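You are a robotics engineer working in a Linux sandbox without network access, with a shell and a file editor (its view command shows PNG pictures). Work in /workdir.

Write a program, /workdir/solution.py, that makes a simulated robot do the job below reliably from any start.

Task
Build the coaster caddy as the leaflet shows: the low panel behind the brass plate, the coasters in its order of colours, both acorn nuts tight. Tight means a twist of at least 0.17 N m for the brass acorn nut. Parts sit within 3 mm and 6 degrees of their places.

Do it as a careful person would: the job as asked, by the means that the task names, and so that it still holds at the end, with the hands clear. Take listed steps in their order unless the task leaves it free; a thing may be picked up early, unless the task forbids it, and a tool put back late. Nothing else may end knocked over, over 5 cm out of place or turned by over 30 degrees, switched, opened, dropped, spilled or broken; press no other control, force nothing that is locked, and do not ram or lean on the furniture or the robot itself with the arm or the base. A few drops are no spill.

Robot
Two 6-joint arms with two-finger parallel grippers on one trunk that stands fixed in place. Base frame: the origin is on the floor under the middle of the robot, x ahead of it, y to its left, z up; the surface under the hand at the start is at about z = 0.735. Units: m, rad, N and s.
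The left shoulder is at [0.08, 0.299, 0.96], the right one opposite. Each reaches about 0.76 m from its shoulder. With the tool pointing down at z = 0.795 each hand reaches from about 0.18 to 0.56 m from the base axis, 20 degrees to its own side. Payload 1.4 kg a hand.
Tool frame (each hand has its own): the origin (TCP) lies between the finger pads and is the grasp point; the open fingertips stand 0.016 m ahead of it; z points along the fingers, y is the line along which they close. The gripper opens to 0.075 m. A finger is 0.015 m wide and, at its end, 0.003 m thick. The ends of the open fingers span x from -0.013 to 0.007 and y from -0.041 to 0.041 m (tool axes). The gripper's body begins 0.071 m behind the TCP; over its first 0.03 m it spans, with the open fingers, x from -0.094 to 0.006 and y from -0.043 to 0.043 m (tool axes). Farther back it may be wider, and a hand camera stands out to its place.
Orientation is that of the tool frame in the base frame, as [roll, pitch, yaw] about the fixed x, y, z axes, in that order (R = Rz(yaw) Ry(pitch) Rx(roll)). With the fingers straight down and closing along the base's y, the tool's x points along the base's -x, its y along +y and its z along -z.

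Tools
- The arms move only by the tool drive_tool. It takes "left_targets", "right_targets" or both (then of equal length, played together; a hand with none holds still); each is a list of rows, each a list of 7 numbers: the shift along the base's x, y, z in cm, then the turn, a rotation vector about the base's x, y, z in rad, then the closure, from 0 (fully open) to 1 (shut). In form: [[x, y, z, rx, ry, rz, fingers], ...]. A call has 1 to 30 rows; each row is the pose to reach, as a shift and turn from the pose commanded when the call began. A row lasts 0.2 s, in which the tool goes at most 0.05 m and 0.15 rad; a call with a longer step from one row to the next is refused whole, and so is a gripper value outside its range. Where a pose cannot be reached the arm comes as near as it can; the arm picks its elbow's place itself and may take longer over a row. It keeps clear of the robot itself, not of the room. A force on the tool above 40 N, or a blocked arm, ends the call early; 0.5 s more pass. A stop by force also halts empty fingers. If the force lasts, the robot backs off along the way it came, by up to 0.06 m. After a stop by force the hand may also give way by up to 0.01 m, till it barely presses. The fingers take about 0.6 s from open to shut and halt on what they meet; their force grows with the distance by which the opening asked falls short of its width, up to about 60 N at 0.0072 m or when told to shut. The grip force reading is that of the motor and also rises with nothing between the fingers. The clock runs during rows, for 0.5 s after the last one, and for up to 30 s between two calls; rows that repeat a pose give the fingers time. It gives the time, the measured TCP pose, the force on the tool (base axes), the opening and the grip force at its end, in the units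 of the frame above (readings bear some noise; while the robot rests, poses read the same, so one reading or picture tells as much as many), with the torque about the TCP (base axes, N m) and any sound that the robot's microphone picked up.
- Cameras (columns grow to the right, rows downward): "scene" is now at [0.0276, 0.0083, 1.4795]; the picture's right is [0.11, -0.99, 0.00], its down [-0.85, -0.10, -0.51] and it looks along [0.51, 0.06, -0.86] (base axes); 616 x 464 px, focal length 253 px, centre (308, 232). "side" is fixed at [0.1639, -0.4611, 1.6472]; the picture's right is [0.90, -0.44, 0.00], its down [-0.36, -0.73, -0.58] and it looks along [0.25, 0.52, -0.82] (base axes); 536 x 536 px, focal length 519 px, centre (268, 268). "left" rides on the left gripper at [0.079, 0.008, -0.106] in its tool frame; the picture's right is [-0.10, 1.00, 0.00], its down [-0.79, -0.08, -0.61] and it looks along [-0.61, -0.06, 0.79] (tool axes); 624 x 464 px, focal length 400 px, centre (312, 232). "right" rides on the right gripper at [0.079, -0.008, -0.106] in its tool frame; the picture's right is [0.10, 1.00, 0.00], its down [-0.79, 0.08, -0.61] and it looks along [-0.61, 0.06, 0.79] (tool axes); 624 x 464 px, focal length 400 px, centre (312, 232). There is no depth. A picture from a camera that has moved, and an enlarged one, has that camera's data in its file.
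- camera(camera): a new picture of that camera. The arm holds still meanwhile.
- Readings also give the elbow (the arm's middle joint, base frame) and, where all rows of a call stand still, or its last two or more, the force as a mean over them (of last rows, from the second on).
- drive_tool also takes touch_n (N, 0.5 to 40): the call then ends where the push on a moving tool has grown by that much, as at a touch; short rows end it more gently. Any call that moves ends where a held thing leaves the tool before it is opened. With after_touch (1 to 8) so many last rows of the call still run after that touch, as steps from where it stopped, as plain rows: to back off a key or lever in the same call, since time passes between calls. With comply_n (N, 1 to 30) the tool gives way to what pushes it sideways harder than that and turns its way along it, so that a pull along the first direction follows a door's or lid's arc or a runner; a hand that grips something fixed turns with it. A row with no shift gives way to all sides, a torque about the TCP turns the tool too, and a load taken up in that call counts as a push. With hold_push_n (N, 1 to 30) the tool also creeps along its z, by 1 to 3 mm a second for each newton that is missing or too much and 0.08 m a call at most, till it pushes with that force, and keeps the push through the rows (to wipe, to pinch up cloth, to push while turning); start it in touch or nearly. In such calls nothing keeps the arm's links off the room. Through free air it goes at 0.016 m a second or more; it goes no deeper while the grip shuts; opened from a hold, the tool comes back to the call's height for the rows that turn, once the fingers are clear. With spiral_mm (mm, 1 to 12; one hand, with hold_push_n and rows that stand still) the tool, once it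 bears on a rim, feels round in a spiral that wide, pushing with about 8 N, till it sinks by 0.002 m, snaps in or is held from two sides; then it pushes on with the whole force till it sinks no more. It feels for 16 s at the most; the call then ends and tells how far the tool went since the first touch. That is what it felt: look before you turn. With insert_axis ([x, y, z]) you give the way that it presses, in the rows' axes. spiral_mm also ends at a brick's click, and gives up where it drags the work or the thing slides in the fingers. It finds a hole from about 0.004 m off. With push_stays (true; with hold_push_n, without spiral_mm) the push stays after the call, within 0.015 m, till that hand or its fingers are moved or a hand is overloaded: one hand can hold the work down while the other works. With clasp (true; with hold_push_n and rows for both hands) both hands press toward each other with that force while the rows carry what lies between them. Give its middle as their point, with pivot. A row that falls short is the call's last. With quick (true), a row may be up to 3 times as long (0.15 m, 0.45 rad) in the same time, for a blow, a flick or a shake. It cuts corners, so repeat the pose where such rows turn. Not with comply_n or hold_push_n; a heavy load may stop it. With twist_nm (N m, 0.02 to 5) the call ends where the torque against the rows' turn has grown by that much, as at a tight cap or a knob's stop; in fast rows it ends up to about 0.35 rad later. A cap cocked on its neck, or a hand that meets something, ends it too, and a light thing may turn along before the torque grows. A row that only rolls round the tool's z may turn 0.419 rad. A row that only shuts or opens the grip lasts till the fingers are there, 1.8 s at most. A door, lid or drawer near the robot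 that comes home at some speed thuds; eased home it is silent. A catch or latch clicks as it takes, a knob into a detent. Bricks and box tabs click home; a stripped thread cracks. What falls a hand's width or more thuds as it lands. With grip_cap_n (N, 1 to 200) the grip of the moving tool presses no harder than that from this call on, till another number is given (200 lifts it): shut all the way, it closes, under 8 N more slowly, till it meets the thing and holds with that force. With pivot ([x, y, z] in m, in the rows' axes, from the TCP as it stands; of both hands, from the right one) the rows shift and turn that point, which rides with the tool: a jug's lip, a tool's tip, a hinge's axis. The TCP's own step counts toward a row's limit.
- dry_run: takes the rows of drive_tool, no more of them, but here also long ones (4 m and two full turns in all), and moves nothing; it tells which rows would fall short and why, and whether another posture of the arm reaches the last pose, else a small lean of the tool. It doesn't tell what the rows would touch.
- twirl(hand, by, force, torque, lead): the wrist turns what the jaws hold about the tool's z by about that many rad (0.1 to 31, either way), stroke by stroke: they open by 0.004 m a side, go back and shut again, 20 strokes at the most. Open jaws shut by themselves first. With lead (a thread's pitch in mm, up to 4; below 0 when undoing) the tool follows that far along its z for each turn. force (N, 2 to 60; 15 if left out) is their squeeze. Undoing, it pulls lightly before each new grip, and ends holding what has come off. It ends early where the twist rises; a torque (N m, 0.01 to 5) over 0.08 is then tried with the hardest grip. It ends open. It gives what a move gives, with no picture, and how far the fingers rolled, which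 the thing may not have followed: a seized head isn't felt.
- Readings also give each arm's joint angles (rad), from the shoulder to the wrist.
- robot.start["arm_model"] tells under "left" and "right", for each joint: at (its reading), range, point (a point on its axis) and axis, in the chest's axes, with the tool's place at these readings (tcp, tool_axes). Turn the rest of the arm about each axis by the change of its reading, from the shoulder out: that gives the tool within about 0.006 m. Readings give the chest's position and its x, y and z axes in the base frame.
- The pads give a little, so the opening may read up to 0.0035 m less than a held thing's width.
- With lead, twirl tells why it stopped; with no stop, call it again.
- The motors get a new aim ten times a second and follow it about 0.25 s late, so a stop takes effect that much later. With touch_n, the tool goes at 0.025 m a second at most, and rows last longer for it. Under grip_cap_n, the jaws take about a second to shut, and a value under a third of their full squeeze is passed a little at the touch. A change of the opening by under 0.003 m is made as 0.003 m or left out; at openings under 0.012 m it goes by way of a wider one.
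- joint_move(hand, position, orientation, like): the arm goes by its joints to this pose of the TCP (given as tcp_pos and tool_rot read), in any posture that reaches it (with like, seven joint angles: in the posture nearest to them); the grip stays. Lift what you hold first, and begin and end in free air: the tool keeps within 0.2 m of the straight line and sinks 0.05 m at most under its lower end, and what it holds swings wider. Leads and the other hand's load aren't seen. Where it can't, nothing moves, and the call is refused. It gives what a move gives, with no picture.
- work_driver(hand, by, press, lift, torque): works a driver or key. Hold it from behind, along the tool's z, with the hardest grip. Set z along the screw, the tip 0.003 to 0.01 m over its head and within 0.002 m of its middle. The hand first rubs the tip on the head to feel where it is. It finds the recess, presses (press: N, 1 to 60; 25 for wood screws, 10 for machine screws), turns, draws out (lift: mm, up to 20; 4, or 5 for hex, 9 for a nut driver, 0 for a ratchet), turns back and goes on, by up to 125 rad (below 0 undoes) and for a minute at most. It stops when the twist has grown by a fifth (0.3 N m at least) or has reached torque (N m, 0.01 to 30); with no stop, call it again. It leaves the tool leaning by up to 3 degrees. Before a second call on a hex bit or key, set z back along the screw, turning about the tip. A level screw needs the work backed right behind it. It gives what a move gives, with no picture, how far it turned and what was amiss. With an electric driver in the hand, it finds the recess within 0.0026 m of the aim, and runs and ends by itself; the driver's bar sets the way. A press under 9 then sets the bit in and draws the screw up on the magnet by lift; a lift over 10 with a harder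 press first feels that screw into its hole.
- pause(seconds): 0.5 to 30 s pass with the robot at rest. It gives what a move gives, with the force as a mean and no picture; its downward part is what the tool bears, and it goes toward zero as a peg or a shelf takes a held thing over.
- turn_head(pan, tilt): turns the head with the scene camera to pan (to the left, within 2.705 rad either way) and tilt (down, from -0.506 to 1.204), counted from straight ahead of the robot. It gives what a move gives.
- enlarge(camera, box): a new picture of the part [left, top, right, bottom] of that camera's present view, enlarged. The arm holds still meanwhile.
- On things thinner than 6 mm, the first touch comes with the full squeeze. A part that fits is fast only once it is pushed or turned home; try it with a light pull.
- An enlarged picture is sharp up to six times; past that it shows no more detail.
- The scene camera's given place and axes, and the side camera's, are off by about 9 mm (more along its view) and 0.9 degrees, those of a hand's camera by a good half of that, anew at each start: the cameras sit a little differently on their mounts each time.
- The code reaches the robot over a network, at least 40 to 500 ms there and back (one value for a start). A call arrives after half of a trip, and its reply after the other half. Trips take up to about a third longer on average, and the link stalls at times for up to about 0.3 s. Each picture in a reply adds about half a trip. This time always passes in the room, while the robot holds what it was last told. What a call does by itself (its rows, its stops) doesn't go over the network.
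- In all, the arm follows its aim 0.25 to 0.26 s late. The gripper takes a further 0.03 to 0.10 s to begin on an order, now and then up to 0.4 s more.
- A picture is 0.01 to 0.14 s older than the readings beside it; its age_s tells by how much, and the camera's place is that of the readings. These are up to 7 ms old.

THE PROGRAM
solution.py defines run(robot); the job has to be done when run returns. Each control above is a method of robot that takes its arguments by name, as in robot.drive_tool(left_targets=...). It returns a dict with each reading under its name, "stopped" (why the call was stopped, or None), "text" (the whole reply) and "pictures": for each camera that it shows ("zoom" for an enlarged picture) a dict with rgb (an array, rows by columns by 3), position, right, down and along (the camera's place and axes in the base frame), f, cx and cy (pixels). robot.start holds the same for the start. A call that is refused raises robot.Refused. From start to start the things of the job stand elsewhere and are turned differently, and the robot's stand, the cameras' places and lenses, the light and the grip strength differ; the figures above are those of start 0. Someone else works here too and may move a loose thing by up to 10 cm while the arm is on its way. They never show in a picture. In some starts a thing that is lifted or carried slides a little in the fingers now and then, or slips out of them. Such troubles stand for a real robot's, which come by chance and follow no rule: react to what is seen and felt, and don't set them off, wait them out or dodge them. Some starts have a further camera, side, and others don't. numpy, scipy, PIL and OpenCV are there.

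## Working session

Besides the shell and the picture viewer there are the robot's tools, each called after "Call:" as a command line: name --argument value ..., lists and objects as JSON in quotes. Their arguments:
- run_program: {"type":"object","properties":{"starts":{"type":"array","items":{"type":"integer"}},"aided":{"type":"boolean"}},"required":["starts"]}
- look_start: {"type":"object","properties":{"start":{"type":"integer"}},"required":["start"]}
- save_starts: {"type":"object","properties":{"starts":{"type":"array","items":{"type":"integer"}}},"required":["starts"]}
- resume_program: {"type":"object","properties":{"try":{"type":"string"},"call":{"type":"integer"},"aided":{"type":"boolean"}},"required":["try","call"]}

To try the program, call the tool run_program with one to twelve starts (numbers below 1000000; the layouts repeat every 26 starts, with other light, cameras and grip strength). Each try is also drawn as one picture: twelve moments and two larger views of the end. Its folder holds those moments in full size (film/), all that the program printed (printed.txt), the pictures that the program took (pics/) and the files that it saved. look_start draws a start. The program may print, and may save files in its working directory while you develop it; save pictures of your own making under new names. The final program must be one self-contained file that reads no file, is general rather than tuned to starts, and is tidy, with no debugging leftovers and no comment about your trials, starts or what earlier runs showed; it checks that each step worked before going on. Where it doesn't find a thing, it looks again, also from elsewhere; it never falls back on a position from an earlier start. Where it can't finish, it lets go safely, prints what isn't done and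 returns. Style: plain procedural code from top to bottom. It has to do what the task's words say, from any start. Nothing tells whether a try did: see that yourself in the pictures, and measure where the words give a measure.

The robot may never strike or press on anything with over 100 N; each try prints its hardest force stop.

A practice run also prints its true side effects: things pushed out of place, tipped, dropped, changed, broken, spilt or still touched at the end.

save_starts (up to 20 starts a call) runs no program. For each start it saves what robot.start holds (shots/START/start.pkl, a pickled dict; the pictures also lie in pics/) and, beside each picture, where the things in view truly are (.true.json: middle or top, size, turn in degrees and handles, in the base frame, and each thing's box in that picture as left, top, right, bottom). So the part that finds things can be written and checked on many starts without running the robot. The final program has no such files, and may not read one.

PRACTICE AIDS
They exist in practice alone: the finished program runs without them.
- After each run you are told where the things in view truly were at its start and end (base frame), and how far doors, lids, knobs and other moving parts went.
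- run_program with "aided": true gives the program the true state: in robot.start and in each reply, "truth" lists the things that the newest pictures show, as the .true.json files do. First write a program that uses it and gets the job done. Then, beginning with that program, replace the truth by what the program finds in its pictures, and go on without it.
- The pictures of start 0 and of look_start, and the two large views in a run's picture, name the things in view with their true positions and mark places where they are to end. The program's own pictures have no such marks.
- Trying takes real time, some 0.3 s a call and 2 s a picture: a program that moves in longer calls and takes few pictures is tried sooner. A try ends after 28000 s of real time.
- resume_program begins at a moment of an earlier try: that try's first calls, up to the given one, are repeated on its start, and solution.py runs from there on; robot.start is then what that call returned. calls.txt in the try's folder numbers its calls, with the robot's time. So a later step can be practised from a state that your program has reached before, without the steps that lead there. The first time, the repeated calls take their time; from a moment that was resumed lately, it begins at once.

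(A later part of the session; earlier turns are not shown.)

```bash
cd /workdir; cat src/p5_looking.py src/p6_planning.py
```

```text
# ---------------------------------------------------------------- measuring with all cameras

IN_PLACE = spread((0.6, 0.6, 0.3), (0.4, 0.4, 0.6))
IN_HAND = spread((0.8, 0.15, 0.8), (0.15, 0.8, 0.15))
AFTER_SLIDE = spread((2, 0.15, 2), (0.15, 2, 0.15))
ALONG_PADS = np.array([1, 0, 1, 0, 1, 0])
BASE_DRIFT = spread((0.7, 0.7, 0.01), (0.01, 0.01, 0.4))
HEAD_DRIFT = spread(0.3, 0.03)
SEEN, RECOGNISED = 0.35, 0.5  # the share of a thing's edges that confirms it, and that tells it from others


def extent(thing, T=None):
    """The corners of the box around a thing, where it is or at T."""
    return apply(place_of(thing) if T is None else T, corners_of(thing.shape.low, thing.shape.high))


def riders(cell, frame):
    return [t for t in cell.things.values() if rides_with(t, frame)]


def refine(cell, views, loose=()):
    """Fits the hands, the base and the loose frames to the views, and learns from it."""
    arms = [arm for arm in cell.arms if arm.load or any(view.eye is arm.eye for view in views)]
    free = [(cell.things["base"], BASE_DRIFT), (cell.overview.eye, HEAD_DRIFT), *loose]
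    free += [(arm.hand, hand_covariance(arm)) for arm in arms]
    found = fit(views, everything(cell), list(cell.things.values()), free, first_reach=10)
    for arm in arms:
        learn_errors(arm, found.covariance[arm.hand.name])
    return found


def tally(found, things):
    """How many edge pieces of these things were found, and how many should show."""
    return sum(found.count[t.name] * found.share[t.name] for t in things), sum(found.count[t.name] for t in things)


def is_seen(found, things, share=SEEN):
    good, count = tally(found, things)
    return count >= 12 and good > share * count


def peaks(steps, scores, count, gap):
    """The steps that score best, each at least gap away from the others."""
    best = []
    while len(best) < count and scores.max() > 0.05:
        best.append(steps[scores.argmax()])
        scores = scores * (np.linalg.norm((steps - best[-1]) * np.repeat([1, 40], 3), axis=1) > gap)
    return best


def snap(cell, views, frame, steps, doubt, found):
    """Where what rides with a frame matches poorly, moves the frame by a step that matches clearly better."""
    things, own, start = everything(cell), riders(cell, frame), frame.pose
    good, count = tally(found, own)
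    if good > 0.88 * count:
        return False
    trials = [((good + 8) / max(count, 1) + 0.04, start)]
    for step in peaks(steps, sum(sweep(view, things, own, frame, steps, 1.5) for view in views), 5, 5):
        frame.pose = start @ motion(step)
        good, shown = tally(fit(views, things, own, [(frame, doubt)], rounds=5, first_reach=6), own)
        trials.append((good / max(count, shown, 12), frame.pose))
    frame.pose = max(trials, key=lambda trial: trial[0])[1]
    return frame.pose is not start


def pictures(cell, arms, points):
    """A view from each of these hands, and one of the points from the head."""
    return [hand_view(cell, arm) for arm in arms] + [scene_view(cell, points)]


def information(cell, eye, frames):
    """How much a picture from a hand's camera would tell about the frames."""
    view = Record(f=400.0, eye=eye, centre=np.array([311.5, 231.5]), size=np.array([624, 464]))
    things = everything(cell)
    e = expected_edges(view, things, [t for t in cell.things.values() if t.name != "board"])
    J = edge_slopes(view, e, things, frames) * np.minimum(e.contrast, 0.6)[:, None]
    return J.T @ J / (1 + len(J) / 400)


def viewpoints(cell, arm, poses, point):
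    """Where the other hand best sees how this arm's load stands to the base, clear of its poses."""
    watcher, was = other_arm(cell, arm), [(a.hand, a.hand.pose) for a in cell.arms]
    busy = np.concatenate([arm_spheres(arm, joints, hand_spheres(30, arm.load))
                           for joints in [arm.joints, *[joints_for(arm, T) for T in poses]] if joints is not None])
    arm.hand.pose = poses[0]
    frames = [arm.grip, arm.hand, watcher.hand]
    known = information(cell, arm.eye, frames) + np.linalg.inv(block_diag(IN_HAND, *[spread(0.7, 0.15)] * 2))
    lever = apply(inverse(poses[0]), np.array(point, float))
    slopes = np.r_[np.c_[np.eye(3), np.cross(np.eye(3), lever).T], np.c_[np.zeros((3, 3)), 50 * np.eye(3)]]
    slopes, options = np.c_[slopes, slopes, np.zeros((6, 6))], []
    for yaw, pitch in itertools.product(range(-120, 31, 15), (10, 25, 40)):
        for distance in (220, 270, 330, 400):
            T = looking_at(watcher, point, yaw * watcher.side, pitch, distance)
            joints = joints_for(watcher, T)
            if joints is None or joint_room(joints) < 0.05:
                continue
            spheres = arm_spheres(watcher, joints, hand_spheres(FULL_GAP))
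            if room_between(spheres, busy) > ARM_ROOM + 10 and room_to_things(spheres, obstacles(cell)) > 20:
                watcher.hand.pose = T
                doubt = slopes @ np.linalg.inv(known + information(cell, watcher.eye, frames)) @ slopes.T
                options.append((np.sqrt(np.trace(doubt)) + 0.02 * np.abs(joints - watcher.joints).max(), T))
                break
    for hand, T in was:
        hand.pose = T
    return [T for _, T in sorted(options, key=lambda option: option[0])]


def watch(cell, arm, poses, point):
    """Brings the other hand to where it sees the point. Returns the hands that look on."""
    watcher = other_arm(cell, arm)
    watcher.opening = FULL_GAP
    if any(travel(cell, watcher, T) for T in viewpoints(cell, arm, poses, point)[:4]):
        return [arm, watcher]
    park(cell, watcher)
    return [arm]


# ---------------------------------------------------------------- searching

def leeway(thing):
    """The steps by which a standing thing may be off its supposed place, and its doubt after the best one."""
    thin = thing.shape.high - thing.shape.low < 10
    turns = [span(9 * thin[1], 3), span(9 * thin[0], 3), span(0 if "nut" in thing.name else 6, 3)]
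    doubt = spread((2, 2, 0.1), (0.2 + thin[1], 0.2 + thin[0], 2))
    return grid_steps(span(12, 2), span(12, 2), [0], *turns), doubt


def may_lie(thing):
    """Tells whether a thing is a dropped nut, which may have rolled onto its side or its dome."""
    return thing.dropped and thing.parent is None and thing.name.endswith("nut")


def lying(nut, x, y, yaw, tilt):
    """The pose of a nut that rests on the mat at x, y, tipped backward by tilt and then turned by yaw."""
    T = upright(x, y, 0, yaw) @ motion(np.radians([0, 0, 0, 0, -tilt, 0])) @ pose(-NUT_MIDDLE)
    return raised(T, -apply(T, nut.shape.solids[0].corners)[:, 2].min())


def fit_lie(cell, views, nut):
    """Fits a nut to the views in the lie that matches best, favouring the supposed one and the upright one."""
    things, supposed, (x, y, _) = everything(cell), nut.pose, apply(nut.pose, NUT_MIDDLE)
    shifts, guesses, trials = grid_steps(span(10, 1), span(10, 1)), [], []
    for yaw, tilt in [(heading(supposed), 0), (0, 180), *itertools.product(range(0, 360, 24), (90, 120, 150))]:
        nut.pose = lying(nut, x, y, yaw, tilt)
        steps = shifts @ block_diag(nut.pose[:3, :3], np.eye(3))
        scores = sum(sweep(view, things, [nut], nut, steps, 1.5) for view in views)
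        guesses.append((scores.max(), nut.pose @ motion(steps[scores.argmax()])))
    for T in [supposed, guesses[0][1], *[T for _, T in sorted(guesses, key=lambda guess: -guess[0])[:5]]]:
        nut.pose, stands = T, tilt_of(T) < 10
        found = fit(views, things, [nut], [(nut, leeway(nut)[1] if stands else spread(1.5, 8))], first_reach=8)
        good, count = tally(found, [nut])
        trials.append((good / (count + 10) + 0.08 * stands + 0.04 * (T is supposed), nut.pose, found))
    _, nut.pose, found = max(trials, key=lambda trial: trial[0])
    return found


def look_at(cell, arms, thing):
    """Measures a thing that stands free. Tells whether it is still there."""
    views, was, (steps, doubt) = pictures(cell, arms, extent(thing)), thing.pose, leeway(thing)
    found = refine(cell, views, [(thing, doubt)])
    if may_lie(thing):
        return is_seen(fit_lie(cell, views, thing), [thing]) and apart(was, thing.pose, 40) < 12
    there, fitted = is_seen(found, [thing]), thing.pose
    if thing.parent is None and snap(cell, views, thing, steps, doubt, found):
        if is_possible(cell, thing) and is_seen(refine(cell, views, [(thing, doubt)]), [thing], RECOGNISED):
            return True
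    thing.pose = fitted if there else was
    return there


def outlooks(cell, point):
    """Views of the mat around a point: from the head, then from each hand in turn."""
    for arm in cell.arms:
        park(cell, arm)
    yield scene_view(cell, corners_of(point - (130, 130, 0), point + (130, 130, 130)))
    for y in (-200, 200):
        yield scene_view(cell, corners_of((-190, y - 200, 0), (190, y + 200, 50)))
    for arm in sorted(cell.arms, key=lambda arm: -arm.side * point[1]):
        for yaw in (-25, 25, -75):
            if travel(cell, arm, looking_at(arm, point + (0, 0, 30), yaw * arm.side, 25, 350)):
                yield hand_view(cell, arm)
        park(cell, arm)


def recognise(cell, thing, view, steps, doubt, share=RECOGNISED):
    """Tells whether the view shows a thing about where it has been put, and fits it there."""
    own = riders(cell, thing)
    found = fit([view], everything(cell), own, [(thing, doubt)])
    if snap(cell, [view], thing, steps, doubt, found):
        found = fit([view], everything(cell), own, [(thing, doubt)])
    if may_lie(thing) and is_seen(found, own):
        found = fit_lie(cell, [view], thing)
    return is_seen(found, own, share)


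def room_around(cell, thing, points, *but):
    return room_to_things(np.c_[points, np.zeros(len(points))], obstacles(cell, *riders(cell, thing), *but))


def is_possible(cell, thing):
    """Tells whether a thing would stand clear of the others where it has been put."""
    edges = thing.shape.middle
    return (room_around(cell, thing, apply(thing.pose, (edges + edges.mean(0)) / 2)) > -1
            and room_around(cell, thing, apply(raised(thing.pose, 4), edges)) > -2.5)


def likely_places(cell, thing, view, level):
    """The poses at this level over the mat at which a standing thing would best match the view."""
    own, T = riders(cell, thing), place_of(thing)
    mat = new_thing("mat", shape([], plain=[box((-900, 900), (-900, 900), (-9, 0), MAT)]))
    seen = cast(view, pixel_grid(np.zeros(2), view.size, 400), [mat]).point[:, :2].clip((-175, -370), (175, 370))
    centre, reach = (seen.max(0) + seen.min(0)) / 2, np.ptp(seen, axis=0) / 2
    middle = cast(view, view.size[None] * (0.5, 0.35), [mat]).point[0, :2].clip((-175, -370), (175, 370))
    put(thing, upright(*middle, level, heading(T)), None)
    steps = grid_steps(span(reach[0], 3), span(reach[1], 3), yaw=span(0 if "nut" in thing.name else 42, 6))
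    steps[:, :3] = (steps[:, :3] + (*(centre - middle), 0)) @ thing.pose[:3, :3]
    return [thing.pose @ motion(step) for step in peaks(steps, sweep(view, [*own, mat], own, thing, steps, 2), 8, 20)]


def look_for(cell, thing, view, seat=None):
    """Tells whether a view shows a thing: on or over its seat, where it was, or anywhere on the mat."""
    was, parent = place_of(thing), thing.parent
    if seat is not None:
        thing.parent, thing.pose, way = cell.things["base"], seat, handling(thing.name)
        heights = grid_steps(z=np.arange(0, way.mouth, 2))
        if recognise(cell, thing, view, heights, 2 * way.play, SEEN if parent else RECOGNISED):
            return True
    put(thing, was, parent)
    levels = (BLOCK_HEIGHT, 0) if thing.name == "handle" else (0,)
    for T in ([] if parent else [was]) + [T for level in levels for T in likely_places(cell, thing, view, level)]:
        put(thing, T, None)
        if recognise(cell, thing, view, *leeway(thing)) and is_possible(cell, thing):
            return True
    put(thing, was, parent)
    return False


def check_base(cell, found):
    """Tells whether a fit agrees with the base's place. Where it doesn't, looks for the base."""
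    base = cell.things["base"]
    good, count = tally(found, riders(cell, base))
    if count < 100 or good > SEEN * count:
        return True
    look_for(cell, base, scene_view(cell, extent(base) * (2, 2, 1)))
    return False


def find(cell, thing, seat=None):
    """Looks for a thing from one place after another."""
    for view in outlooks(cell, place_of(thing)[:3, 3] * (1, 1, 0)):
        check_base(cell, refine(cell, [view]))
        if look_for(cell, thing, view, seat):
            return
    raise Unfinished(f"the {thing.name} is nowhere to be seen standing on the board")


def name_coasters(cell):
    """Tells the coasters in the rack apart: the two reddest are burgundy, the two greenest green."""
    coasters = [cell.things.pop(f"coaster {k}") for k in range(6)]
    view = scene_view(cell, np.concatenate([extent(coaster) for coaster in coasters]))
    pixels = pixel_grid(np.zeros(2), view.size - 1, 30000)
    owner = cast(view, pixels, coasters + everything(cell)).owner
    redness = tones(view.image)[pixels[:, 1].astype(int), pixels[:, 0].astype(int), 1]
    if min((owner == k).sum() for k in range(6)) < 20:
        raise Unfinished("the coasters' colours cannot be seen")
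    ranks = np.argsort([np.median(redness[owner == k]) for k in range(6)]).reshape(3, 2)
    for pair, colour, code in zip(ranks, ("green", "black", "burgundy"), (GREEN, BLACK, WINE)):
        for which, k in zip(("first", "second"), sorted(pair)):
            name = f"{which} {colour} coaster"
            cell.things[name] = new_thing(name, coaster_shape(code), coasters[k].pose)


def find_nuts(cell):
    for name in ("right nut", "left nut"):
        cell.things[name] = new_thing(name, nut_shape(), upright(z=-100))
        find(cell, cell.things[name])


# ---------------------------------------------------------------- how parts are held

def slab_grips(across, spots, pitches):
    """Ways to hold a part by its faces: (hand in the part's frame, cost) for spots (along, up, cost)."""
    return [(tool_pose((along * (across == "y"), along * (across == "x"), up), yaw + 90 * (across == "x"), pitch),
             cost + (pitch / 50) ** 2 * 0.3)
            for along, up, cost in spots for yaw in (0, 180) for pitch in pitches]


def nut_grip(yaw, pitch):
    """The hand in a nut's frame when the fingertips hold its knurled wall."""
    return tool_pose(NUT_MIDDLE, yaw, pitch) @ pose((0, 0, -11.5))


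def way_of(width, grips, mouth, entry, play, drops=(0,), turns=(0, 180), bite=4, twist=0, on_rod=False,
           squeeze=200, back=0, short=0):
    """How a kind of part is handled.

    width: between the fingers; mouth: how high over its seat it meets the opening that takes it;
    entry: from where it comes to that; play: how far it may lie off its seat; drops: how high over
    its seat it may be let go; turns: which ways round it may sit; bite: how deep it is surely in;
    twist: by how much it is turned before it is let go; on_rod: whether it slides down over a rod;
    squeeze: the grip's force while it slides in; back: how far the hand holds back meanwhile, as
    friction bends the wrist ahead and would wedge the part; short: how far short of its seat it is
    let go, as the opening fingers nudge it ahead.
    """
    return Record(width=width, grips=grips, mouth=mouth, entry=entry, play=play, drops=drops, turns=turns,
                  bite=bite, twist=twist, on_rod=on_rod, squeeze=squeeze, back=back, short=short)


def handling(name):
    if name.endswith("end"):
        spots = [(0, 105, 0), (-12, 96, 0.3), (12, 96, 0.3), (-24, 80, 1), (24, 80, 1)]
        return way_of(16, slab_grips("y", spots, range(0, 56, 5)), ROD_TOP - FLOOR, (0, 0, 32),
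                      spread((0.6, 0.6, 2), (0.2, 0.2, 1)), turns=[0], on_rod=True, squeeze=10, back=2.5)
    if name.endswith("panel"):
        tall = name.startswith("tall")
        spots = [(y, 58 if tall else 33, (y / 40) ** 2) for y in range(-45, 46, 15)]
        return way_of(6, slab_grips("x", spots, range(-55, 56, 5)), SHOULDER, (-28, 0, 95) if tall else (-10, 0, 25),
                      spread((0.3, 0.7, 2), (0.5, 0.2, 0.2)), drops=range(0, 25, 6))
    if name.endswith("coaster"):
        spots = [(x, 81, (x / 35) ** 2) for x in range(-30, 31, 10)]
        return way_of(6, slab_grips("y", spots, range(0, 56, 5)), RIB_TOP - FLOOR, (0, 0, 92),
                      spread((1, 0.4, 2), (2, 0.5, 0.4)), short=0.7)
    if name.endswith("nut"):
        grips = [(nut_grip(yaw, pitch), pitch / 100) for yaw in range(0, 360, 20) for pitch in (25, 35, 45)]
        return way_of(24.5, grips, ROD_TOP - NUT_SEAT - THREAD_LENGTH, (0, 0, 25), spread((0.3, 0.3, 1), 0.1),
                      turns=range(0, 360, 20), bite=3, twist=-30)
    spots = [(y, up, (y / 35) ** 2 + (up - 14) / 8) for y in range(-45, 46, 15) for up in (14, 18)]
    return way_of(26, slab_grips("x", spots, range(-55, 56, 5)), ROD_TOP - FLOOR - END_HEIGHT, (0, 0, 15),
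                  spread((1, 1, 2), (0.7, 0.7, 0.5)), on_rod=True)


def opening_for(way):
    return way.width + 9


def hover_height(thing, grip):
    """How far over its grip the hand is clear of a thing."""
    return thing.shape.high[2] - grip[2, 3] + 30


def grip_room(arm, joints, of_hand, things):
    """The room around a hand that grips. The fingertips may come close to the mat."""
    spheres = arm_spheres(arm, joints, of_hand)
    if (spheres[:, 2] - spheres[:, 3]).min() < 1.5:
        return 0
    spheres[:, 2] = np.maximum(spheres[:, 2], 9)
    return room_to_things(spheres, things, 8)


def plan_move(cell, thing, start, goals, way, failed, bound=np.inf):
    """The best way for one hand to take a thing from start to one of the goals, or None."""
    things, plans, best = obstacles(cell, thing), [], None
    of_hand = hand_spheres(opening_for(way))
    for arm, (grip, cost) in itertools.product(cell.arms, way.grips):
        taking = joints_for(arm, start @ grip)
        over = None if taking is None else joints_for(arm, raised(start @ grip, hover_height(thing, grip) + 10))
        cost += sum(plan.arm is arm and apart(plan.grip, grip) < 8 for plan in failed)
        for goal in goals if over is not None else ():
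            mouth = raised(goal, way.mouth + 5)
            stops = (joints_for(arm, T @ grip) for T in (pose(way.entry) @ mouth, mouth, mouth @ upright(yaw=way.twist)))
            stops = list(itertools.takewhile(lambda joints: joints is not None, stops))
            if len(stops) == 3:
                reach = min(joint_room(j) for j in (taking, over, *stops))
                plans.append(Record(arm=arm, grip=grip, goal=goal, way=way, taking=taking,
                                    cost=cost + 0.08 / reach + 0.1 * np.abs(over - stops[0]).max()))
    for plan in sorted(plans, key=lambda p: p.cost):
        if plan.cost > bound:
            break
        arm, base_cost = plan.arm, plan.cost
        room = min(grip_room(arm, plan.taking, of_hand, things),
                   room_to_things(arm_spheres(arm, plan.taking, BODY_SPHERES), [new_thing("", thing.shape, start)], 8))
        for drop in way.drops if room > 2 else ():
            giving = joints_for(arm, raised(plan.goal @ plan.grip, drop))
            least = 0 if giving is None else min(room, grip_room(arm, giving, of_hand, things))
            if least > 2 and base_cost + 8 / least - 1 + drop / 12 < bound:
                plan.cost, plan.room, plan.drop = base_cost + 8 / least - 1 + drop / 12, least, drop
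                best, bound = plan, plan.cost
    return best


def clear_spots(cell, thing, spots):
    """Those of the poses on the mat at which a thing would stand clear of all else."""
    return [spot for spot in spots if room_around(cell, thing, apply(raised(spot, 15), thing.shape.middle)) > 12]


def plan_righting(cell, nut, failed):
    """The move that turns a fallen nut farthest towards upright, or that at least takes it to an open spot."""
    way, tilt, up = handling(nut.name), tilt_of(nut.pose), nut.pose[:3, 2]
    nut.pose = lying(nut, *apply(nut.pose, NUT_MIDDLE)[:2], np.degrees(np.arctan2(-up[1], -up[0])), tilt)
    grips = [(nut_grip(yaw, pitch + sign * tilt), 0)
             for yaw, sign in ((0, -1), (180, 1)) for pitch in range(-40, 51, 10)]
    turning = way_of(way.width, grips, 0, (0, 0, 50), way.play)
    for turn in (90, 70, 50, 0):
        spots = [lying(nut, x, y, yaw, max(tilt - turn, 0))
                 for x, y in ((-115, -40), (-115, 60), (-30, -305), (115, -200)) for yaw in range(0, 360, 45)]
        plan = plan_move(cell, nut, nut.pose, clear_spots(cell, nut, spots), turning, failed)
        if plan:
            return plan
    return None


def plan_part(cell, thing, seat, failed):
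    """The next move of a part: to its seat, or else to a free spot from which that can be reached."""
    way, start = handling(thing.name), place_of(thing)
    if may_lie(thing) and tilt_of(start) > 30:
        return plan_righting(cell, thing, failed)
    goals = [seat @ upright(yaw=turn) for turn in way.turns]
    direct = plan_move(cell, thing, start, goals, way, failed)
    best, bound = direct, 12 if direct is None else direct.cost - 1 - 15 / way.width
    resting = way_of(way.width, way.grips, 0, (0, 0, 40), way.play)
    spots = [upright(-108, y, 0, yaw) for y in (20, -10, 50) for yaw in (0, 90, -90)]
    for spot in clear_spots(cell, thing, spots) if bound > 0 else ():
        second = plan_move(cell, thing, spot, goals, way, [], bound)
        first = second and plan_move(cell, thing, start, [spot], resting, failed, bound - second.cost)
        if first:
            best, bound = first, first.cost + second.cost
    return best


def assembly():
    """The parts in the leaflet's order, each with its seat on the base: for a nut, the start of its thread."""
    seats = {"right end": upright(0, -ROD_Y, FLOOR), "left end": upright(0, ROD_Y, FLOOR, 180),
             "tall panel": upright(GROOVE_X, 0, FLOOR), "low panel": upright(-GROOVE_X, 0, FLOOR)}
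    for k, colour in enumerate(("black", "green", "burgundy")):
        for which, side in (("first", -1), ("second", 1)):
            seats[f"{which} {colour} coaster"] = upright(0, side * (k + 0.5) * SLOT_PITCH, FLOOR)
    seats["handle"] = upright(0, 0, FLOOR + END_HEIGHT)
    for name, y in (("right nut", -ROD_Y), ("left nut", ROD_Y)):
        seats[name] = upright(0, y, NUT_SEAT + THREAD_LENGTH)
    return seats
```

```bash
cd /workdir; cat src/p7_handling.py src/p8_job.py; cat dev/hooks.py; cat dev/build.py
```

```text
# ---------------------------------------------------------------- taking and placing

SLIDES = grid_steps(span(13.5, 1.5), [0], np.arange(-13.5, 37, 1.5), pitch=span(20, 2))  # z is downward
TAPS = [(0, 0), (0, 0), (0, 0.6), (0, -0.6), (0.7, 0), (-0.7, 0), (0.7, 0.9), (-0.7, -0.9), (0.7, -0.9), (-0.7, 0.9)]


def set_opening(cell, arm, opening, **options):
    """Opens or shuts the fingers, with the arm eased where it stands."""
    arm.opening = opening
    drive(cell, arm, [arm.read] * 3, **options)


def hand_for(arm, T):
    """The hand's pose at which its load is at T."""
    return T @ inverse(arm.grip.pose @ arm.load.pose)


def rise(cell, arm, height):
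    """Lifts the hand by height, or by as much of it as the arm can."""
    for share in np.linspace(1, 0.1, 10):
        T = raised(arm.hand.pose, share * height)
        joints = joints_for(arm, T)
        if joints is not None and joint_room(joints) > min(0.04, joint_room(arm.joints)):
            return straight(cell, arm, T, speed=12, rest=0)
    return False


def swing(cell, arm, axis, grip, angle, sink=0, **options):
    """Turns the hand about an upright axis, starting from the pose grip in that axis' frame."""
    path = (joints_for(arm, axis @ upright(z=-sink * min(1, 10 * share), yaw=angle * share) @ grip)
            for share in eased(2 + int(abs(angle) / 5)))
    path = itertools.takewhile(lambda joints: joints is not None, path)
    return drive(cell, arm, [as_read(arm, joints) for joints in path], **options)


def holds(arm, way):
    return way.width - 3.5 < arm.gap < way.width + 1.5


def approach(cell, arm, thing, grip, way):
    """Brings the open fingers around a thing, checking from above that it is there."""
    park(cell, other_arm(cell, arm))
    if room_to_things(arm_spheres(arm, arm.joints, hand_spheres(opening_for(way))), obstacles(cell)) < 8:
        rise(cell, arm, 40)
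    height, arm.opening = hover_height(thing, grip), opening_for(way)
    if not travel(cell, arm, raised(place_of(thing) @ grip, height)) or not look_at(cell, [arm], thing):
        return False
    T = place_of(thing) @ grip
    for level in (height - 10, 0):
        straight(cell, arm, raised(T, level))
    if 1.2 < apart(arm.hand.pose, T) < 5:
        straight(cell, arm, T)
    if apart(arm.hand.pose, T) < 3.5:
        return True
    rise(cell, arm, height)
    return False


def take(cell, thing, plan):
    """Grips a thing and lifts it. Tells whether the hand has it."""
    arm = plan.arm
    if not approach(cell, arm, thing, plan.grip, plan.way):
        return False
    arm.grip.pose = motion(between(arm.hand.pose, place_of(thing) @ plan.grip) * ALONG_PADS)
    set_opening(cell, arm, 0, grip_cap_n=200)
    if not holds(arm, plan.way):
        set_opening(cell, arm, opening_for(plan.way))
        rise(cell, arm, hover_height(thing, plan.grip))
        return False
    thing.parent, thing.pose, arm.load = arm.grip, inverse(plan.grip), thing
    rise(cell, arm, 120)
    return True


def let_go(cell, arm, way, parent):
    """Opens the fingers and draws the hand up from what it held."""
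    thing, height = arm.load, hover_height(arm.load, inverse(arm.grip.pose @ arm.load.pose))
    put(thing, place_of(thing), parent)
    arm.load = None
    set_opening(cell, arm, opening_for(way) - 2)
    rise(cell, arm, height + 15)


def seat_of(cell, thing, seat):
    """Where a part has to go now: panels follow the grooves of the ends, all else the base."""
    T = place_of(cell.things["base"]) @ seat
    if not thing.name.endswith("panel"):
        return T
    right, left = [apply(inverse(T) @ place_of(cell.things[name]), np.array([s * seat[0, 3], 3.4, SHOULDER]))
                   for name, s in (("right end", 1), ("left end", -1))]
    return T @ upright((left + right)[0] / 2, 0, 0, -np.degrees(np.arctan((left - right)[0] / (left - right)[1])))


def off_seat(cell, thing, seat):
    """How far a part's middle is from its place in a seat, whichever way round it may sit. It can't lie deeper."""
    seat, middle = seat_of(cell, thing, seat), pose((0, 0, thing.shape.high[2] / 2))
    T = raised(place_of(thing), max(0, between(place_of(thing), seat)[2]))
    return min(apart(seat @ upright(yaw=turn) @ middle, T @ middle, 25)
               for turn in (range(0, 360, 2) if thing.name.endswith("nut") else handling(thing.name).turns))


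def look_at_load(cell, arms, goal):
    """Measures how the first arm's load stands to its goal, finding it again if it has slid."""
    thing, grip = arms[0].load, arms[0].grip
    views = pictures(cell, arms, np.r_[extent(thing)[::2], extent(thing, goal)])
    ends = [(cell.things[name], IN_PLACE) for name in ("right end", "left end") if thing.name.endswith("panel")]
    grip.pose = motion(between(np.eye(4), grip.pose) * ALONG_PADS)
    found = refine(cell, views, [(grip, IN_HAND), *ends])
    down = unit(-place_of(grip)[2, :3] * (1, 0, 1))
    slides = np.c_[SLIDES[:, :3] @ [np.cross((0, 1, 0), down), (0, 1, 0), down], SLIDES[:, 3:]]
    if snap(cell, views, grip, slides, AFTER_SLIDE, found):
        found = refine(cell, views, [(grip, IN_HAND), *ends])
    return found


def held_back(arm, T, distance):
    """The pose T, moved level by distance against the way in which the hand leans."""
    return pose(distance * unit(arm.hand.pose[:3, 0] * (1, 1, 0))) @ T


def lower(cell, arm, edge, levels, bite):
    """Lowers the load level by level past an edge on which it may come to stand. Tells whether it got by."""
    for level in levels:
        straight(cell, arm, hand_for(arm, raised(edge, level)), speed=3, touching=level < 0)
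        depth = -between(edge, place_of(arm.load))[2]
        if depth > bite or level < 0 and depth < 2:
            break
    return depth > bite


def enter(cell, arms, seat, plan):
    """Lines the load up and taps it into its opening, lifting it clear again where it doesn't go in.

    A rod has a second edge to get by: the step under its thread.
    """
    arm, thing, way = arms[0], arms[0].load, plan.way
    for tap in TAPS:
        mouth = raised(seat_of(cell, thing, seat), way.mouth) @ upright(*tap)
        if not straight(cell, arm, hand_for(arm, raised(mouth, 7))):
            return False
        look_at_load(cell, arms, mouth)
        mouth = raised(seat_of(cell, thing, seat), way.mouth) @ upright(*tap)
        step = held_back(arm, raised(mouth, ROD_STEP - ROD_TOP), way.back / 3)
        if lower(cell, arm, mouth, (2.5, -5.5, -9), way.bite):
            if not way.on_rod or lower(cell, arm, step, (3, -5.5, -12), 7.5):
                return True
        rise(cell, arm, between(place_of(thing), mouth)[2] + 4)
    return False


def slide_in(cell, arms, seat, plan):
    """Slides the load down its guide, backing off and looking where it binds. Tells whether it got there."""
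    arm, thing, way, binds, end = arms[0], arms[0].load, plan.way, 0, plan.drop + 1.5
    stations = [h for h in (110, 80, 45, 18) if end + 8 < h < way.mouth - 12] + [end] * 3
    while stations and binds < 4:
        back = way.short + way.back * (1 + binds / 2) * np.clip((stations[0] - 20) / 80, 0, 1)
        goal = held_back(arm, raised(seat_of(cell, thing, seat), stations[0]), back)
        straight(cell, arm, hand_for(arm, goal), speed=6, touching=True, grip_cap_n=way.squeeze)
        miss = between(goal, place_of(thing))
        if miss[2] > (4 if stations[0] == end else 8):
            straight(cell, arm, hand_for(arm, raised(goal, miss[2] + 5)))
            look_at_load(cell, arms, goal)
            binds += 1
            continue
        arm.command = arm.read
        if stations.pop(0) == 18:
            look_at_load(cell, arms, goal)
        elif len(stations) < 3 and np.hypot(*miss[:2]) < 0.9 and miss[2] < 1.5:
            return True
    return not stations


def start_thread(cell, arms, seat, plan):
    """Turns a nut that has gone over its rod into the thread."""
    arm, axis = arms[0], seat_of(cell, arms[0].load, seat)
    swing(cell, arm, axis, inverse(axis) @ arm.hand.pose, plan.way.twist, 1.5, touching=True, twist_nm=0.2)
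    return True


def insert(cell, thing, plan, seat):
    """Carries the load to its seat and lets it go there. Tells whether it went in."""
    arm, way, base = plan.arm, plan.way, cell.things["base"]
    mouth = raised(seat_of(cell, thing, seat), way.mouth)
    if not travel(cell, arm, hand_for(arm, pose(way.entry) @ raised(mouth, 5))):
        return False
    poses = [hand_for(arm, raised(mouth, height) @ upright(yaw=way.twist * share))
             for height, share in ((5, 0), (-way.mouth / 2, 0.5), (plan.drop - way.mouth, 1))]
    arms = watch(cell, arm, poses, mouth[:3, 3])
    found = look_at_load(cell, arms, mouth)
    if not (check_base(cell, found) and is_seen(found, [thing])):
        return False
    finish = start_thread if way.twist else slide_in
    if not (enter(cell, arms, seat, plan) and finish(cell, arms, seat, plan)):
        set_opening(cell, arm, 0, grip_cap_n=200)
        rise(cell, arm, between(place_of(thing), raised(mouth, way.entry[2] + 5))[2])
        return False
    step = between(seat_of(cell, thing, seat), place_of(thing))
    let_go(cell, arm, way, base)
    put(thing, seat_of(cell, thing, seat) @ motion(step * (1, 1, 0, 0, 0, not way.twist)), base)
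    if not is_seen(refine(cell, pictures(cell, arms, extent(thing)), [(thing, way.play)]), [thing]):
        find(cell, thing, seat)
    return True


def set_down(cell, arm, spots):
    """Stands the load on the first of the spots that the hand can get to. Tells whether there was one."""
    thing = arm.load
    way, things = handling(thing.name), obstacles(cell)
    park(cell, other_arm(cell, arm))
    for spot in spots:
        joints = joints_for(arm, hand_for(arm, raised(spot, 3)))
        if (joints is not None and grip_room(arm, joints, hand_spheres(opening_for(way)), things) > 1
                and travel(cell, arm, hand_for(arm, raised(spot, 50)))):
            straight(cell, arm, hand_for(arm, raised(spot, 25)))
            look_at_load(cell, [arm], spot)
            for level, speed in ((18, 8), (3, 5), (-2, 3)):
                straight(cell, arm, hand_for(arm, raised(spot, level)), speed, touching=level < 0)
                T = place_of(thing)
                if T[2, 3] > spot[2, 3] + level + 5:
                    break
            if T[2, 3] < spot[2, 3] + 3:
                let_go(cell, arm, way, None)
                thing.pose = upright(T[0, 3], T[1, 3], spot[2, 3], heading(T))
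                return True
            rise(cell, arm, 50)
    return False


def put_aside(cell, arm):
    """Stands the load back in its holder, or else anywhere on the mat where there is room."""
    thing = arm.load
    spots = [upright(x, y, 0, yaw) for x, y in itertools.product((-108, -40, 50, 115), (20, -40, 80, -310, -130, 130))
             for yaw in round(heading(place_of(thing)) / 90) * 90 + np.array([0, 45, -45, 90, -90, 180])]
    free = room_around(cell, thing, apply(thing.home, thing.shape.middle), cell.things["board"]) > 3
    homes = [thing.home @ upright(yaw=turn) for turn in (0, 180) if free and not thing.name.endswith("nut")]
    homes.sort(key=lambda home: apart(home, place_of(thing), 1000))
    return set_down(cell, arm, homes + clear_spots(cell, thing, spots))


def move_part(cell, thing, seat, plan):
    """Carries out a plan. Tells whether the part is afterwards known to stand somewhere."""
    arm, turned = plan.arm, inverse(place_of(cell.things["base"])) @ plan.goal
    if not take(cell, thing, plan):
        return False
    if plan.way.mouth:
        done = insert(cell, thing, plan, turned) or insert(cell, thing, plan, turned)
    else:
        done = set_down(cell, arm, [plan.goal])
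    if not done:
        if not put_aside(cell, arm):
            raise Unfinished(f"the {thing.name} could neither be fitted nor put down")
        find(cell, cell.things["base"])
    return not may_lie(thing)


def fit_part(cell, thing, seat):
    """Brings a part to its seat, finding it again and trying anew after each mishap."""
    failed = []
    for attempt in range(12):
        plan, origin = plan_part(cell, thing, place_of(cell.things["base"]) @ seat, failed), place_of(thing)
        if plan is None:
            raise Unfinished(f"no hand can take the {thing.name} to its place")
        try:
            if not move_part(cell, thing, seat, plan):
                find(cell, thing, seat if thing.parent else None)
        except Slipped:
            plan.arm.load, thing.dropped = None, True
            put(thing, origin, None)
            rise(cell, plan.arm, 60)
            find(cell, thing, seat)
        if off_seat(cell, thing, seat) < (2.6 if attempt < 2 else 3):
            return
        failed.append(plan)
    raise Unfinished(f"the {thing.name} did not go into its place")


# ---------------------------------------------------------------- tightening the nuts

SNUG_TWIST, TIGHT_TWIST = 0.15, 0.32  # N m as read; the second leaves room for the joints' friction over 0.17
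LONGEST_STROKE, WRENCH_STROKE = 135, 70
ON_THREAD = spread((0.2, 0.2, 0.5), 0.1)


def plan_strokes(cell, nut):
    """The hand, its pitch and the range of yaw that turn a nut on its rod farthest at a time."""
    axis, things = pose(place_of(nut)[:3, 3]), obstacles(cell, nut, cell.things["handle"])
    of_hand, plans = hand_spheres(opening_for(handling(nut.name))), []
    for arm, pitch in itertools.product(cell.arms, range(20, 46, 5)):
        def is_free(yaw):
            low, high = [joints_for(arm, raised(axis, h) @ nut_grip(yaw, pitch)) for h in (-THREAD_LENGTH, 15)]
            return (low is not None and high is not None and min(joint_room(low), joint_room(high)) > 0.07
                    and room_to_things(arm_spheres(arm, low, of_hand), things, 10) > 9)

        runs = [list(run) for free, run in itertools.groupby(range(-135, 136, 5), is_free) if free]
        plans += [Record(arm=arm, pitch=pitch, middle=np.mean(run), stroke=min(np.ptp(run), LONGEST_STROKE),
                         worth=min(np.ptp(run), LONGEST_STROKE + 20) - pitch) for run in runs]
    return max([plan for plan in plans if plan.stroke >= 45], key=lambda plan: plan.worth, default=None)


def rod_axis(cell, nut, height):
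    """An upright frame on a nut's rod, so high over the handle."""
    return pose(apply(place_of(cell.things["base"]), np.array([0, assembly()[nut.name][1, 3], NUT_SEAT + height])))


def wrench(cell, arm, axis, grip, stroke):
    """Turns a seated nut on in small steps. Tells whether the twist has twice been read as tight."""
    tight = 0
    for angle in np.arange(3, stroke, 3):
        joints = joints_for(arm, axis @ upright(yaw=-angle) @ grip)
        if joints is None or not drive(cell, arm, [as_read(arm, joints)] * 3, touching=True):
            return False
        tight += arm.twist > TIGHT_TWIST
        if tight == 2:
            return True
    return False


def reach_nut(cell, nut):
    """Brings open fingers around a nut at the start of its thread. Returns the plan for its strokes."""
    for _ in range(3):
        put(nut, rod_axis(cell, nut, THREAD_LENGTH), cell.things["base"])
        plan = plan_strokes(cell, nut)
        if plan and approach(cell, plan.arm, nut, nut_grip(plan.middle, plan.pitch), handling(nut.name)):
            return plan
        find(cell, cell.things["base"])
    raise Unfinished(f"no hand got around the {nut.name} on its rod")


def tighten(cell, nut):
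    """Screws a nut down stroke by stroke, watching it sink, and pulls it tight."""
    way, plan = handling(nut.name), reach_nut(cell, nut)
    arm, height, snug, tight = plan.arm, THREAD_LENGTH, False, False
    for _ in range(int(2 * 360 * THREAD_LENGTH / THREAD_PITCH / plan.stroke)):
        stroke, axis = min(plan.stroke, WRENCH_STROKE) if snug else plan.stroke, rod_axis(cell, nut, height)
        yaw = heading(arm.hand.pose)
        swing(cell, arm, axis, nut_grip(yaw, plan.pitch), plan.middle + stroke / 2 - yaw)
        set_opening(cell, arm, 0, grip_cap_n=200)
        yaw, grip, stopped = heading(arm.hand.pose), inverse(axis) @ arm.hand.pose, False
        if holds(arm, way) and snug:
            tight = wrench(cell, arm, axis, grip, stroke)
        elif holds(arm, way):
            stopped = not swing(cell, arm, axis, grip, -stroke, 1, touching=True, twist_nm=SNUG_TWIST)
        height -= (yaw - heading(arm.hand.pose)) / 360 * THREAD_PITCH
        set_opening(cell, arm, opening_for(way))
        put(nut, rod_axis(cell, nut, max(height, 0)), cell.things["base"])
        refine(cell, [hand_view(cell, arm)], [(nut, ON_THREAD)])
        height = np.clip(nut.pose[2, 3] - NUT_SEAT, 0, THREAD_LENGTH + 1)
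        snug = stopped and height < 1.5
        if tight:
            break
    rise(cell, arm, 50)
    if not tight or height > 1.5:
        raise Unfinished(f"the {nut.name} did not get tight")


# ---------------------------------------------------------------- the job

def misplaced(cell):
    """Looks over all but the tall panel, which is hidden by now. Returns the parts not seen in their places."""
    seats = {name: raised(seat, -THREAD_LENGTH * name.endswith("nut")) for name, seat in assembly().items()}
    doubtful = [cell.things[name] for name in seats if name != "tall panel"]
    for view in outlooks(cell, place_of(cell.things["base"])[:3, 3]):
        found = refine(cell, [view], [(thing, IN_PLACE) for thing in doubtful])
        doubtful = [thing for thing in doubtful
                    if not (is_seen(found, [thing]) and off_seat(cell, thing, seats[thing.name]) < 3)]
        if not doubtful:
            break
    return [thing.name for thing in doubtful]


def withdraw(cell):
    """Puts down what a hand still holds, if need be on what lies under it, and takes both hands away."""
    for arm in cell.arms:
        try:
            if arm.load and not put_aside(cell, arm):
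                straight(cell, arm, raised(arm.hand.pose, -extent(arm.load)[:, 2].min()), touch_n=6)
                let_go(cell, arm, handling(arm.load.name), None)
        except (Slipped, cell.robot.Refused):
            arm.load = None
    for arm in cell.arms:
        park(cell, arm)


def prepare(cell):
    """Finds the board and the parts, and learns the arms' errors."""
    for arm in cell.arms:
        park(cell, arm)
    find_board(cell)
    name_coasters(cell)
    for arm in cell.arms:
        calibrate(cell, arm)
        park(cell, arm)
    find_nuts(cell)


def run(robot):
    cell, seats = new_cell(robot), assembly()
    undone = list(seats)
    try:
        prepare(cell)
        for name, seat in seats.items():
            fit_part(cell, cell.things[name], seat)
            if name.endswith("nut"):
                tighten(cell, cell.things[name])
            undone.remove(name)
        undone = misplaced(cell)
    except (Unfinished, robot.Refused) as trouble:
        print(f"Stopped: {trouble}.")
    withdraw(cell)
    print("Not done: " + ", ".join(undone) if undone else "The caddy is built and both nuts are tight.")
# ---- development hooks
import pickle as _pk, os as _os, time as _time, sys as _sys, traceback as _tb
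np.set_printoptions(precision=2, suppress=True, linewidth=200)
class _Proxy:
    def __init__(s, robot):
        s.r=robot; s.start=robot.start; s.Refused=robot.Refused; s.n=0; s.f=open('trace.txt','w'); s.t=0; s.log=[]; s.t0=_time.time(); s.real={}
    def __getattr__(s, name):
        fn=getattr(s.r,name)
        def call(**kw):
            s.n+=1;t=_time.time()
            try: r=fn(**kw)
            except Exception as e:
                note(s.n,name,'REFUSED',e); raise
            a=s.real.setdefault(name,[0,0]);a[0]+=1;a[1]+=_time.time()-t
            s.t=r.get('time',s.t)
            txt=[x for x in r['text'].split('\n') if not x.startswith(('left_','right_','chest','head','time')) and 'joints allow' not in x]
            opt={k:v for k,v in kw.items() if not k.endswith('targets')}
            rows=''.join(k[0]+str(len(v)) for k,v in kw.items() if k.endswith('targets'))
            h='left' if 'left_targets' in kw else 'right'
            ex='' if 'time' not in r else f"F{r[h+'_wrist_force']} Mz{r[h+'_ft_torque'][2]} gap {1000*r[h+'_finger_gap']:.1f} {r[h+'_finger_force']}"
            if name not in('camera','enlarge'): s.f.write(f"  #{s.n} t{s.t} {name if name!='drive_tool' else ''}{rows} {opt or ''} {ex} {r['stopped'] or ''} {txt or ''}\n")
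            s.log.append((s.n,name,kw,{k:v for k,v in r.items() if k not in('pictures','text')}))
            return r
        return call
_P=None
def note(*a):
    _P.f.write(f'[{_P.n}] '+' '.join(str(x) for x in a)+'\n'); _P.f.flush()
def say(*a):
    print(*a); note(*a)
def deg(d): return np.asarray(d)*np.repeat([1,180/np.pi],3)
def save_state(cell,tag):
    r=cell.robot; cell.robot=None
    _pk.dump(cell,open(f'state_{_P.n:04d}_{tag.replace(" ","_")}.pkl','wb')); cell.robot=r
def load_state(robot,fn):
    cell=_pk.load(open(fn,'rb')); cell.robot=robot; _P.n=int(_os.path.basename(fn).split('_')[1]); return cell
def _overlay(view,things,used=None,z=1):
    used=used or [t for t in things if len(t.shape.middle)]
    e=expected_edges(view,things,used)
    im=cv2.resize((255*(view.image/255.)**.7).astype(np.uint8),None,fx=z,fy=z,interpolation=cv2.INTER_CUBIC)
    if not len(e.point): return im
    off,w=find_edges(view,e,np.full(len(e.point),3.))
    f=lambda p:tuple(int(x) for x in ((p+.5)*z-.5)*16)
    for i in np.flatnonzero(~e.line):
        col=(255,0,0) if w[i]==0 else ((0,255,0) if abs(off[i])<.8 else (255,255,0))
        cv2.line(im,f(e.pixel[i]-e.along[i]*.4),f(e.pixel[i]+e.along[i]*.4),col,1,cv2.LINE_AA,4)
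    return im
def _begin(robot):
    global _P
    _P=_Proxy(robot); return _P
def _end():
    note('real',round(_time.time()-_P.t0),{k:(v[0],round(v[1])) for k,v in _P.real.items()},'cpu',round(_time.process_time()))
    _pk.dump(_P.log,open('log.pkl','wb')); _P.f.flush()
def _desc(p):
    if not p: return 'NONE'
    g=p.grip;z=g[:3,2];y=g[:3,1]
    yaw=np.degrees(np.arctan2(-y[0],y[1]));pit=np.degrees(np.arctan2(z@[np.cos(np.radians(yaw)),np.sin(np.radians(yaw)),0],-z[2]))
    return f"{p.arm.name[0]} at {g[:3,3].round()} yaw {yaw:.0f} pitch {pit:.0f} goal {p.goal[:3,3].round()} {np.degrees(np.arctan2(p.goal[1,0],p.goal[0,0])):.0f} cost {p.cost:.2f} room {p.room:.1f} drop {p.drop}"
_G=Record(seat=None,thing=None,cell=None)
def _rel(cell):
    if _G.thing is None or _G.seat is None: return ''
    return deg(between(seat_of(cell,_G.thing,_G.seat),place_of(_G.thing)))
def _wrap(name,show=None,before=None):
    fn=globals()[name]
    def w(*a,**k):
        if before: before(*a,**k)
        r=fn(*a,**k)
        if show: show(r,*a,**k)
        return r
    globals()[name]=w
def _show_refine(f,cell,views,loose=(),*a):
    names=['board','base']+[a.load.name for a in cell.arms if a.load]+[t.name for t,_ in loose if t.shape]
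    note('look',' '.join(f"{k}:{f.count[k]}/{f.share[k]:.2f}" for k in names if k in f.count),'rel',_rel(cell),'base',deg(between(np.eye(4),cell.things['base'].pose))[[0,1,5]],*[f"grip {deg(between(np.eye(4),a.grip.pose))}" for a in cell.arms if a.load])
    ims=[_overlay(v,everything(cell),z=1.5) for v in views]
    h=max(i.shape[0] for i in ims)
    cv2.imwrite(f'o_{_P.n:04d}.jpg',np.hstack([np.pad(i,((0,h-i.shape[0]),(0,0),(0,0))) for i in ims])[...,::-1])
def _set_seat(cell,thing,plan,seat): _G.thing,_G.seat=thing,seat
def _no_seat(*a,**k): _G.thing=None
def _nut_seat(cell,nut): _G.thing,_G.seat=nut,raised(assembly()[nut.name],-THREAD_LENGTH)
def _xy(t): return deg(between(np.eye(4),place_of(t)))
_wrap('refine',_show_refine)
_wrap('plan_part',lambda r,cell,thing,*a:note('PLAN',thing.name,_desc(r)))
_wrap('take',lambda r,cell,thing,plan:note('TAKE',thing.name,r),_no_seat)
_wrap('insert',lambda r,cell,thing,*a:note('INSERT',thing.name,r,_rel(cell)),_set_seat)
_wrap('enter',lambda r,*a:note('ENTER',r))
_wrap('lower',lambda r,cell,arm,edge,levels,bite:note('STEP' if bite>7 else 'MOUTH',arm.load.name,r))
_wrap('slide_in',lambda r,*a:r or note('SLIDE_IN failed'))
_wrap('put_aside',lambda r,*a:note('PUT_ASIDE',r))
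_wrap('snap',lambda r,cell,views,frame,*a:r and note('SNAP',frame.name,deg(between(np.eye(4),frame.pose))))
_wrap('look_for',lambda r,cell,thing,*a:note('LOOK_FOR',thing.name,r,_xy(thing),getattr(thing.parent,'name',None)))
_wrap('fit_lie',lambda r,cell,views,nut:note('LIE',apply(nut.pose,NUT_MIDDLE),'tilt %.0f dir %.0f'%(tilt_of(nut.pose),np.degrees(np.arctan2(-nut.pose[1,2],-nut.pose[0,2]))),r.count[nut.name],round(r.share[nut.name],2)))
_wrap('plan_strokes',lambda r,*a:note('STROKES',r and (r.arm.name,r.pitch,r.middle,r.stroke)))
_wrap('watch',lambda r,*a:len(r)==2 or note('NO WATCHER'))
_wrap('wrench',lambda r,*a:note('WRENCH',r))
_wrap('prepare',lambda r,cell:save_state(cell,'ready'))
_wrap('fit_part',lambda r,cell,thing,seat:(note('FITTED',thing.name,round(off_seat(cell,thing,seat),2)),save_state(cell,thing.name)))
_wrap('tighten',lambda r,cell,nut:(note('TIGHT',nut.name),save_state(cell,'tight '+nut.name)),_nut_seat)
_wrap('misplaced',lambda r,cell:note('MISPLACED',r),_no_seat)
_wrap('travel',lambda r,cell,arm,T:r or note('travel failed',arm.name,T[:3,3]))
_wrap('straight',lambda r,cell,arm,T,*a,**k:note('   ->',r if not r else '', 'rel' if arm.load and _G.thing else 'err',_rel(cell) if arm.load and _G.thing else deg(between(T,arm.hand.pose))))
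_run=run
def run(robot):
    robot=_begin(robot)
    _pk.dump(robot.start,open('start.pkl','wb'))
    try: _run(robot)
    except Exception: say(_tb.format_exc())
    _end()
import sys,glob
parts=sorted(glob.glob('/workdir/src/p[0-9]*.py'))
text=''.join(open(p).read() for p in parts)
open('/workdir/dev/sol.py','w').write(text)
if len(sys.argv)>1:
    if sys.argv[1]=='final': open('/workdir/solution.py','w').write(text)
    else: open('/workdir/solution.py','w').write(text+'\n\n'+open('/workdir/dev/hooks.py').read()+'\n'+open(sys.argv[1]).read())
print(len(text.split('\n')),'lines')
```

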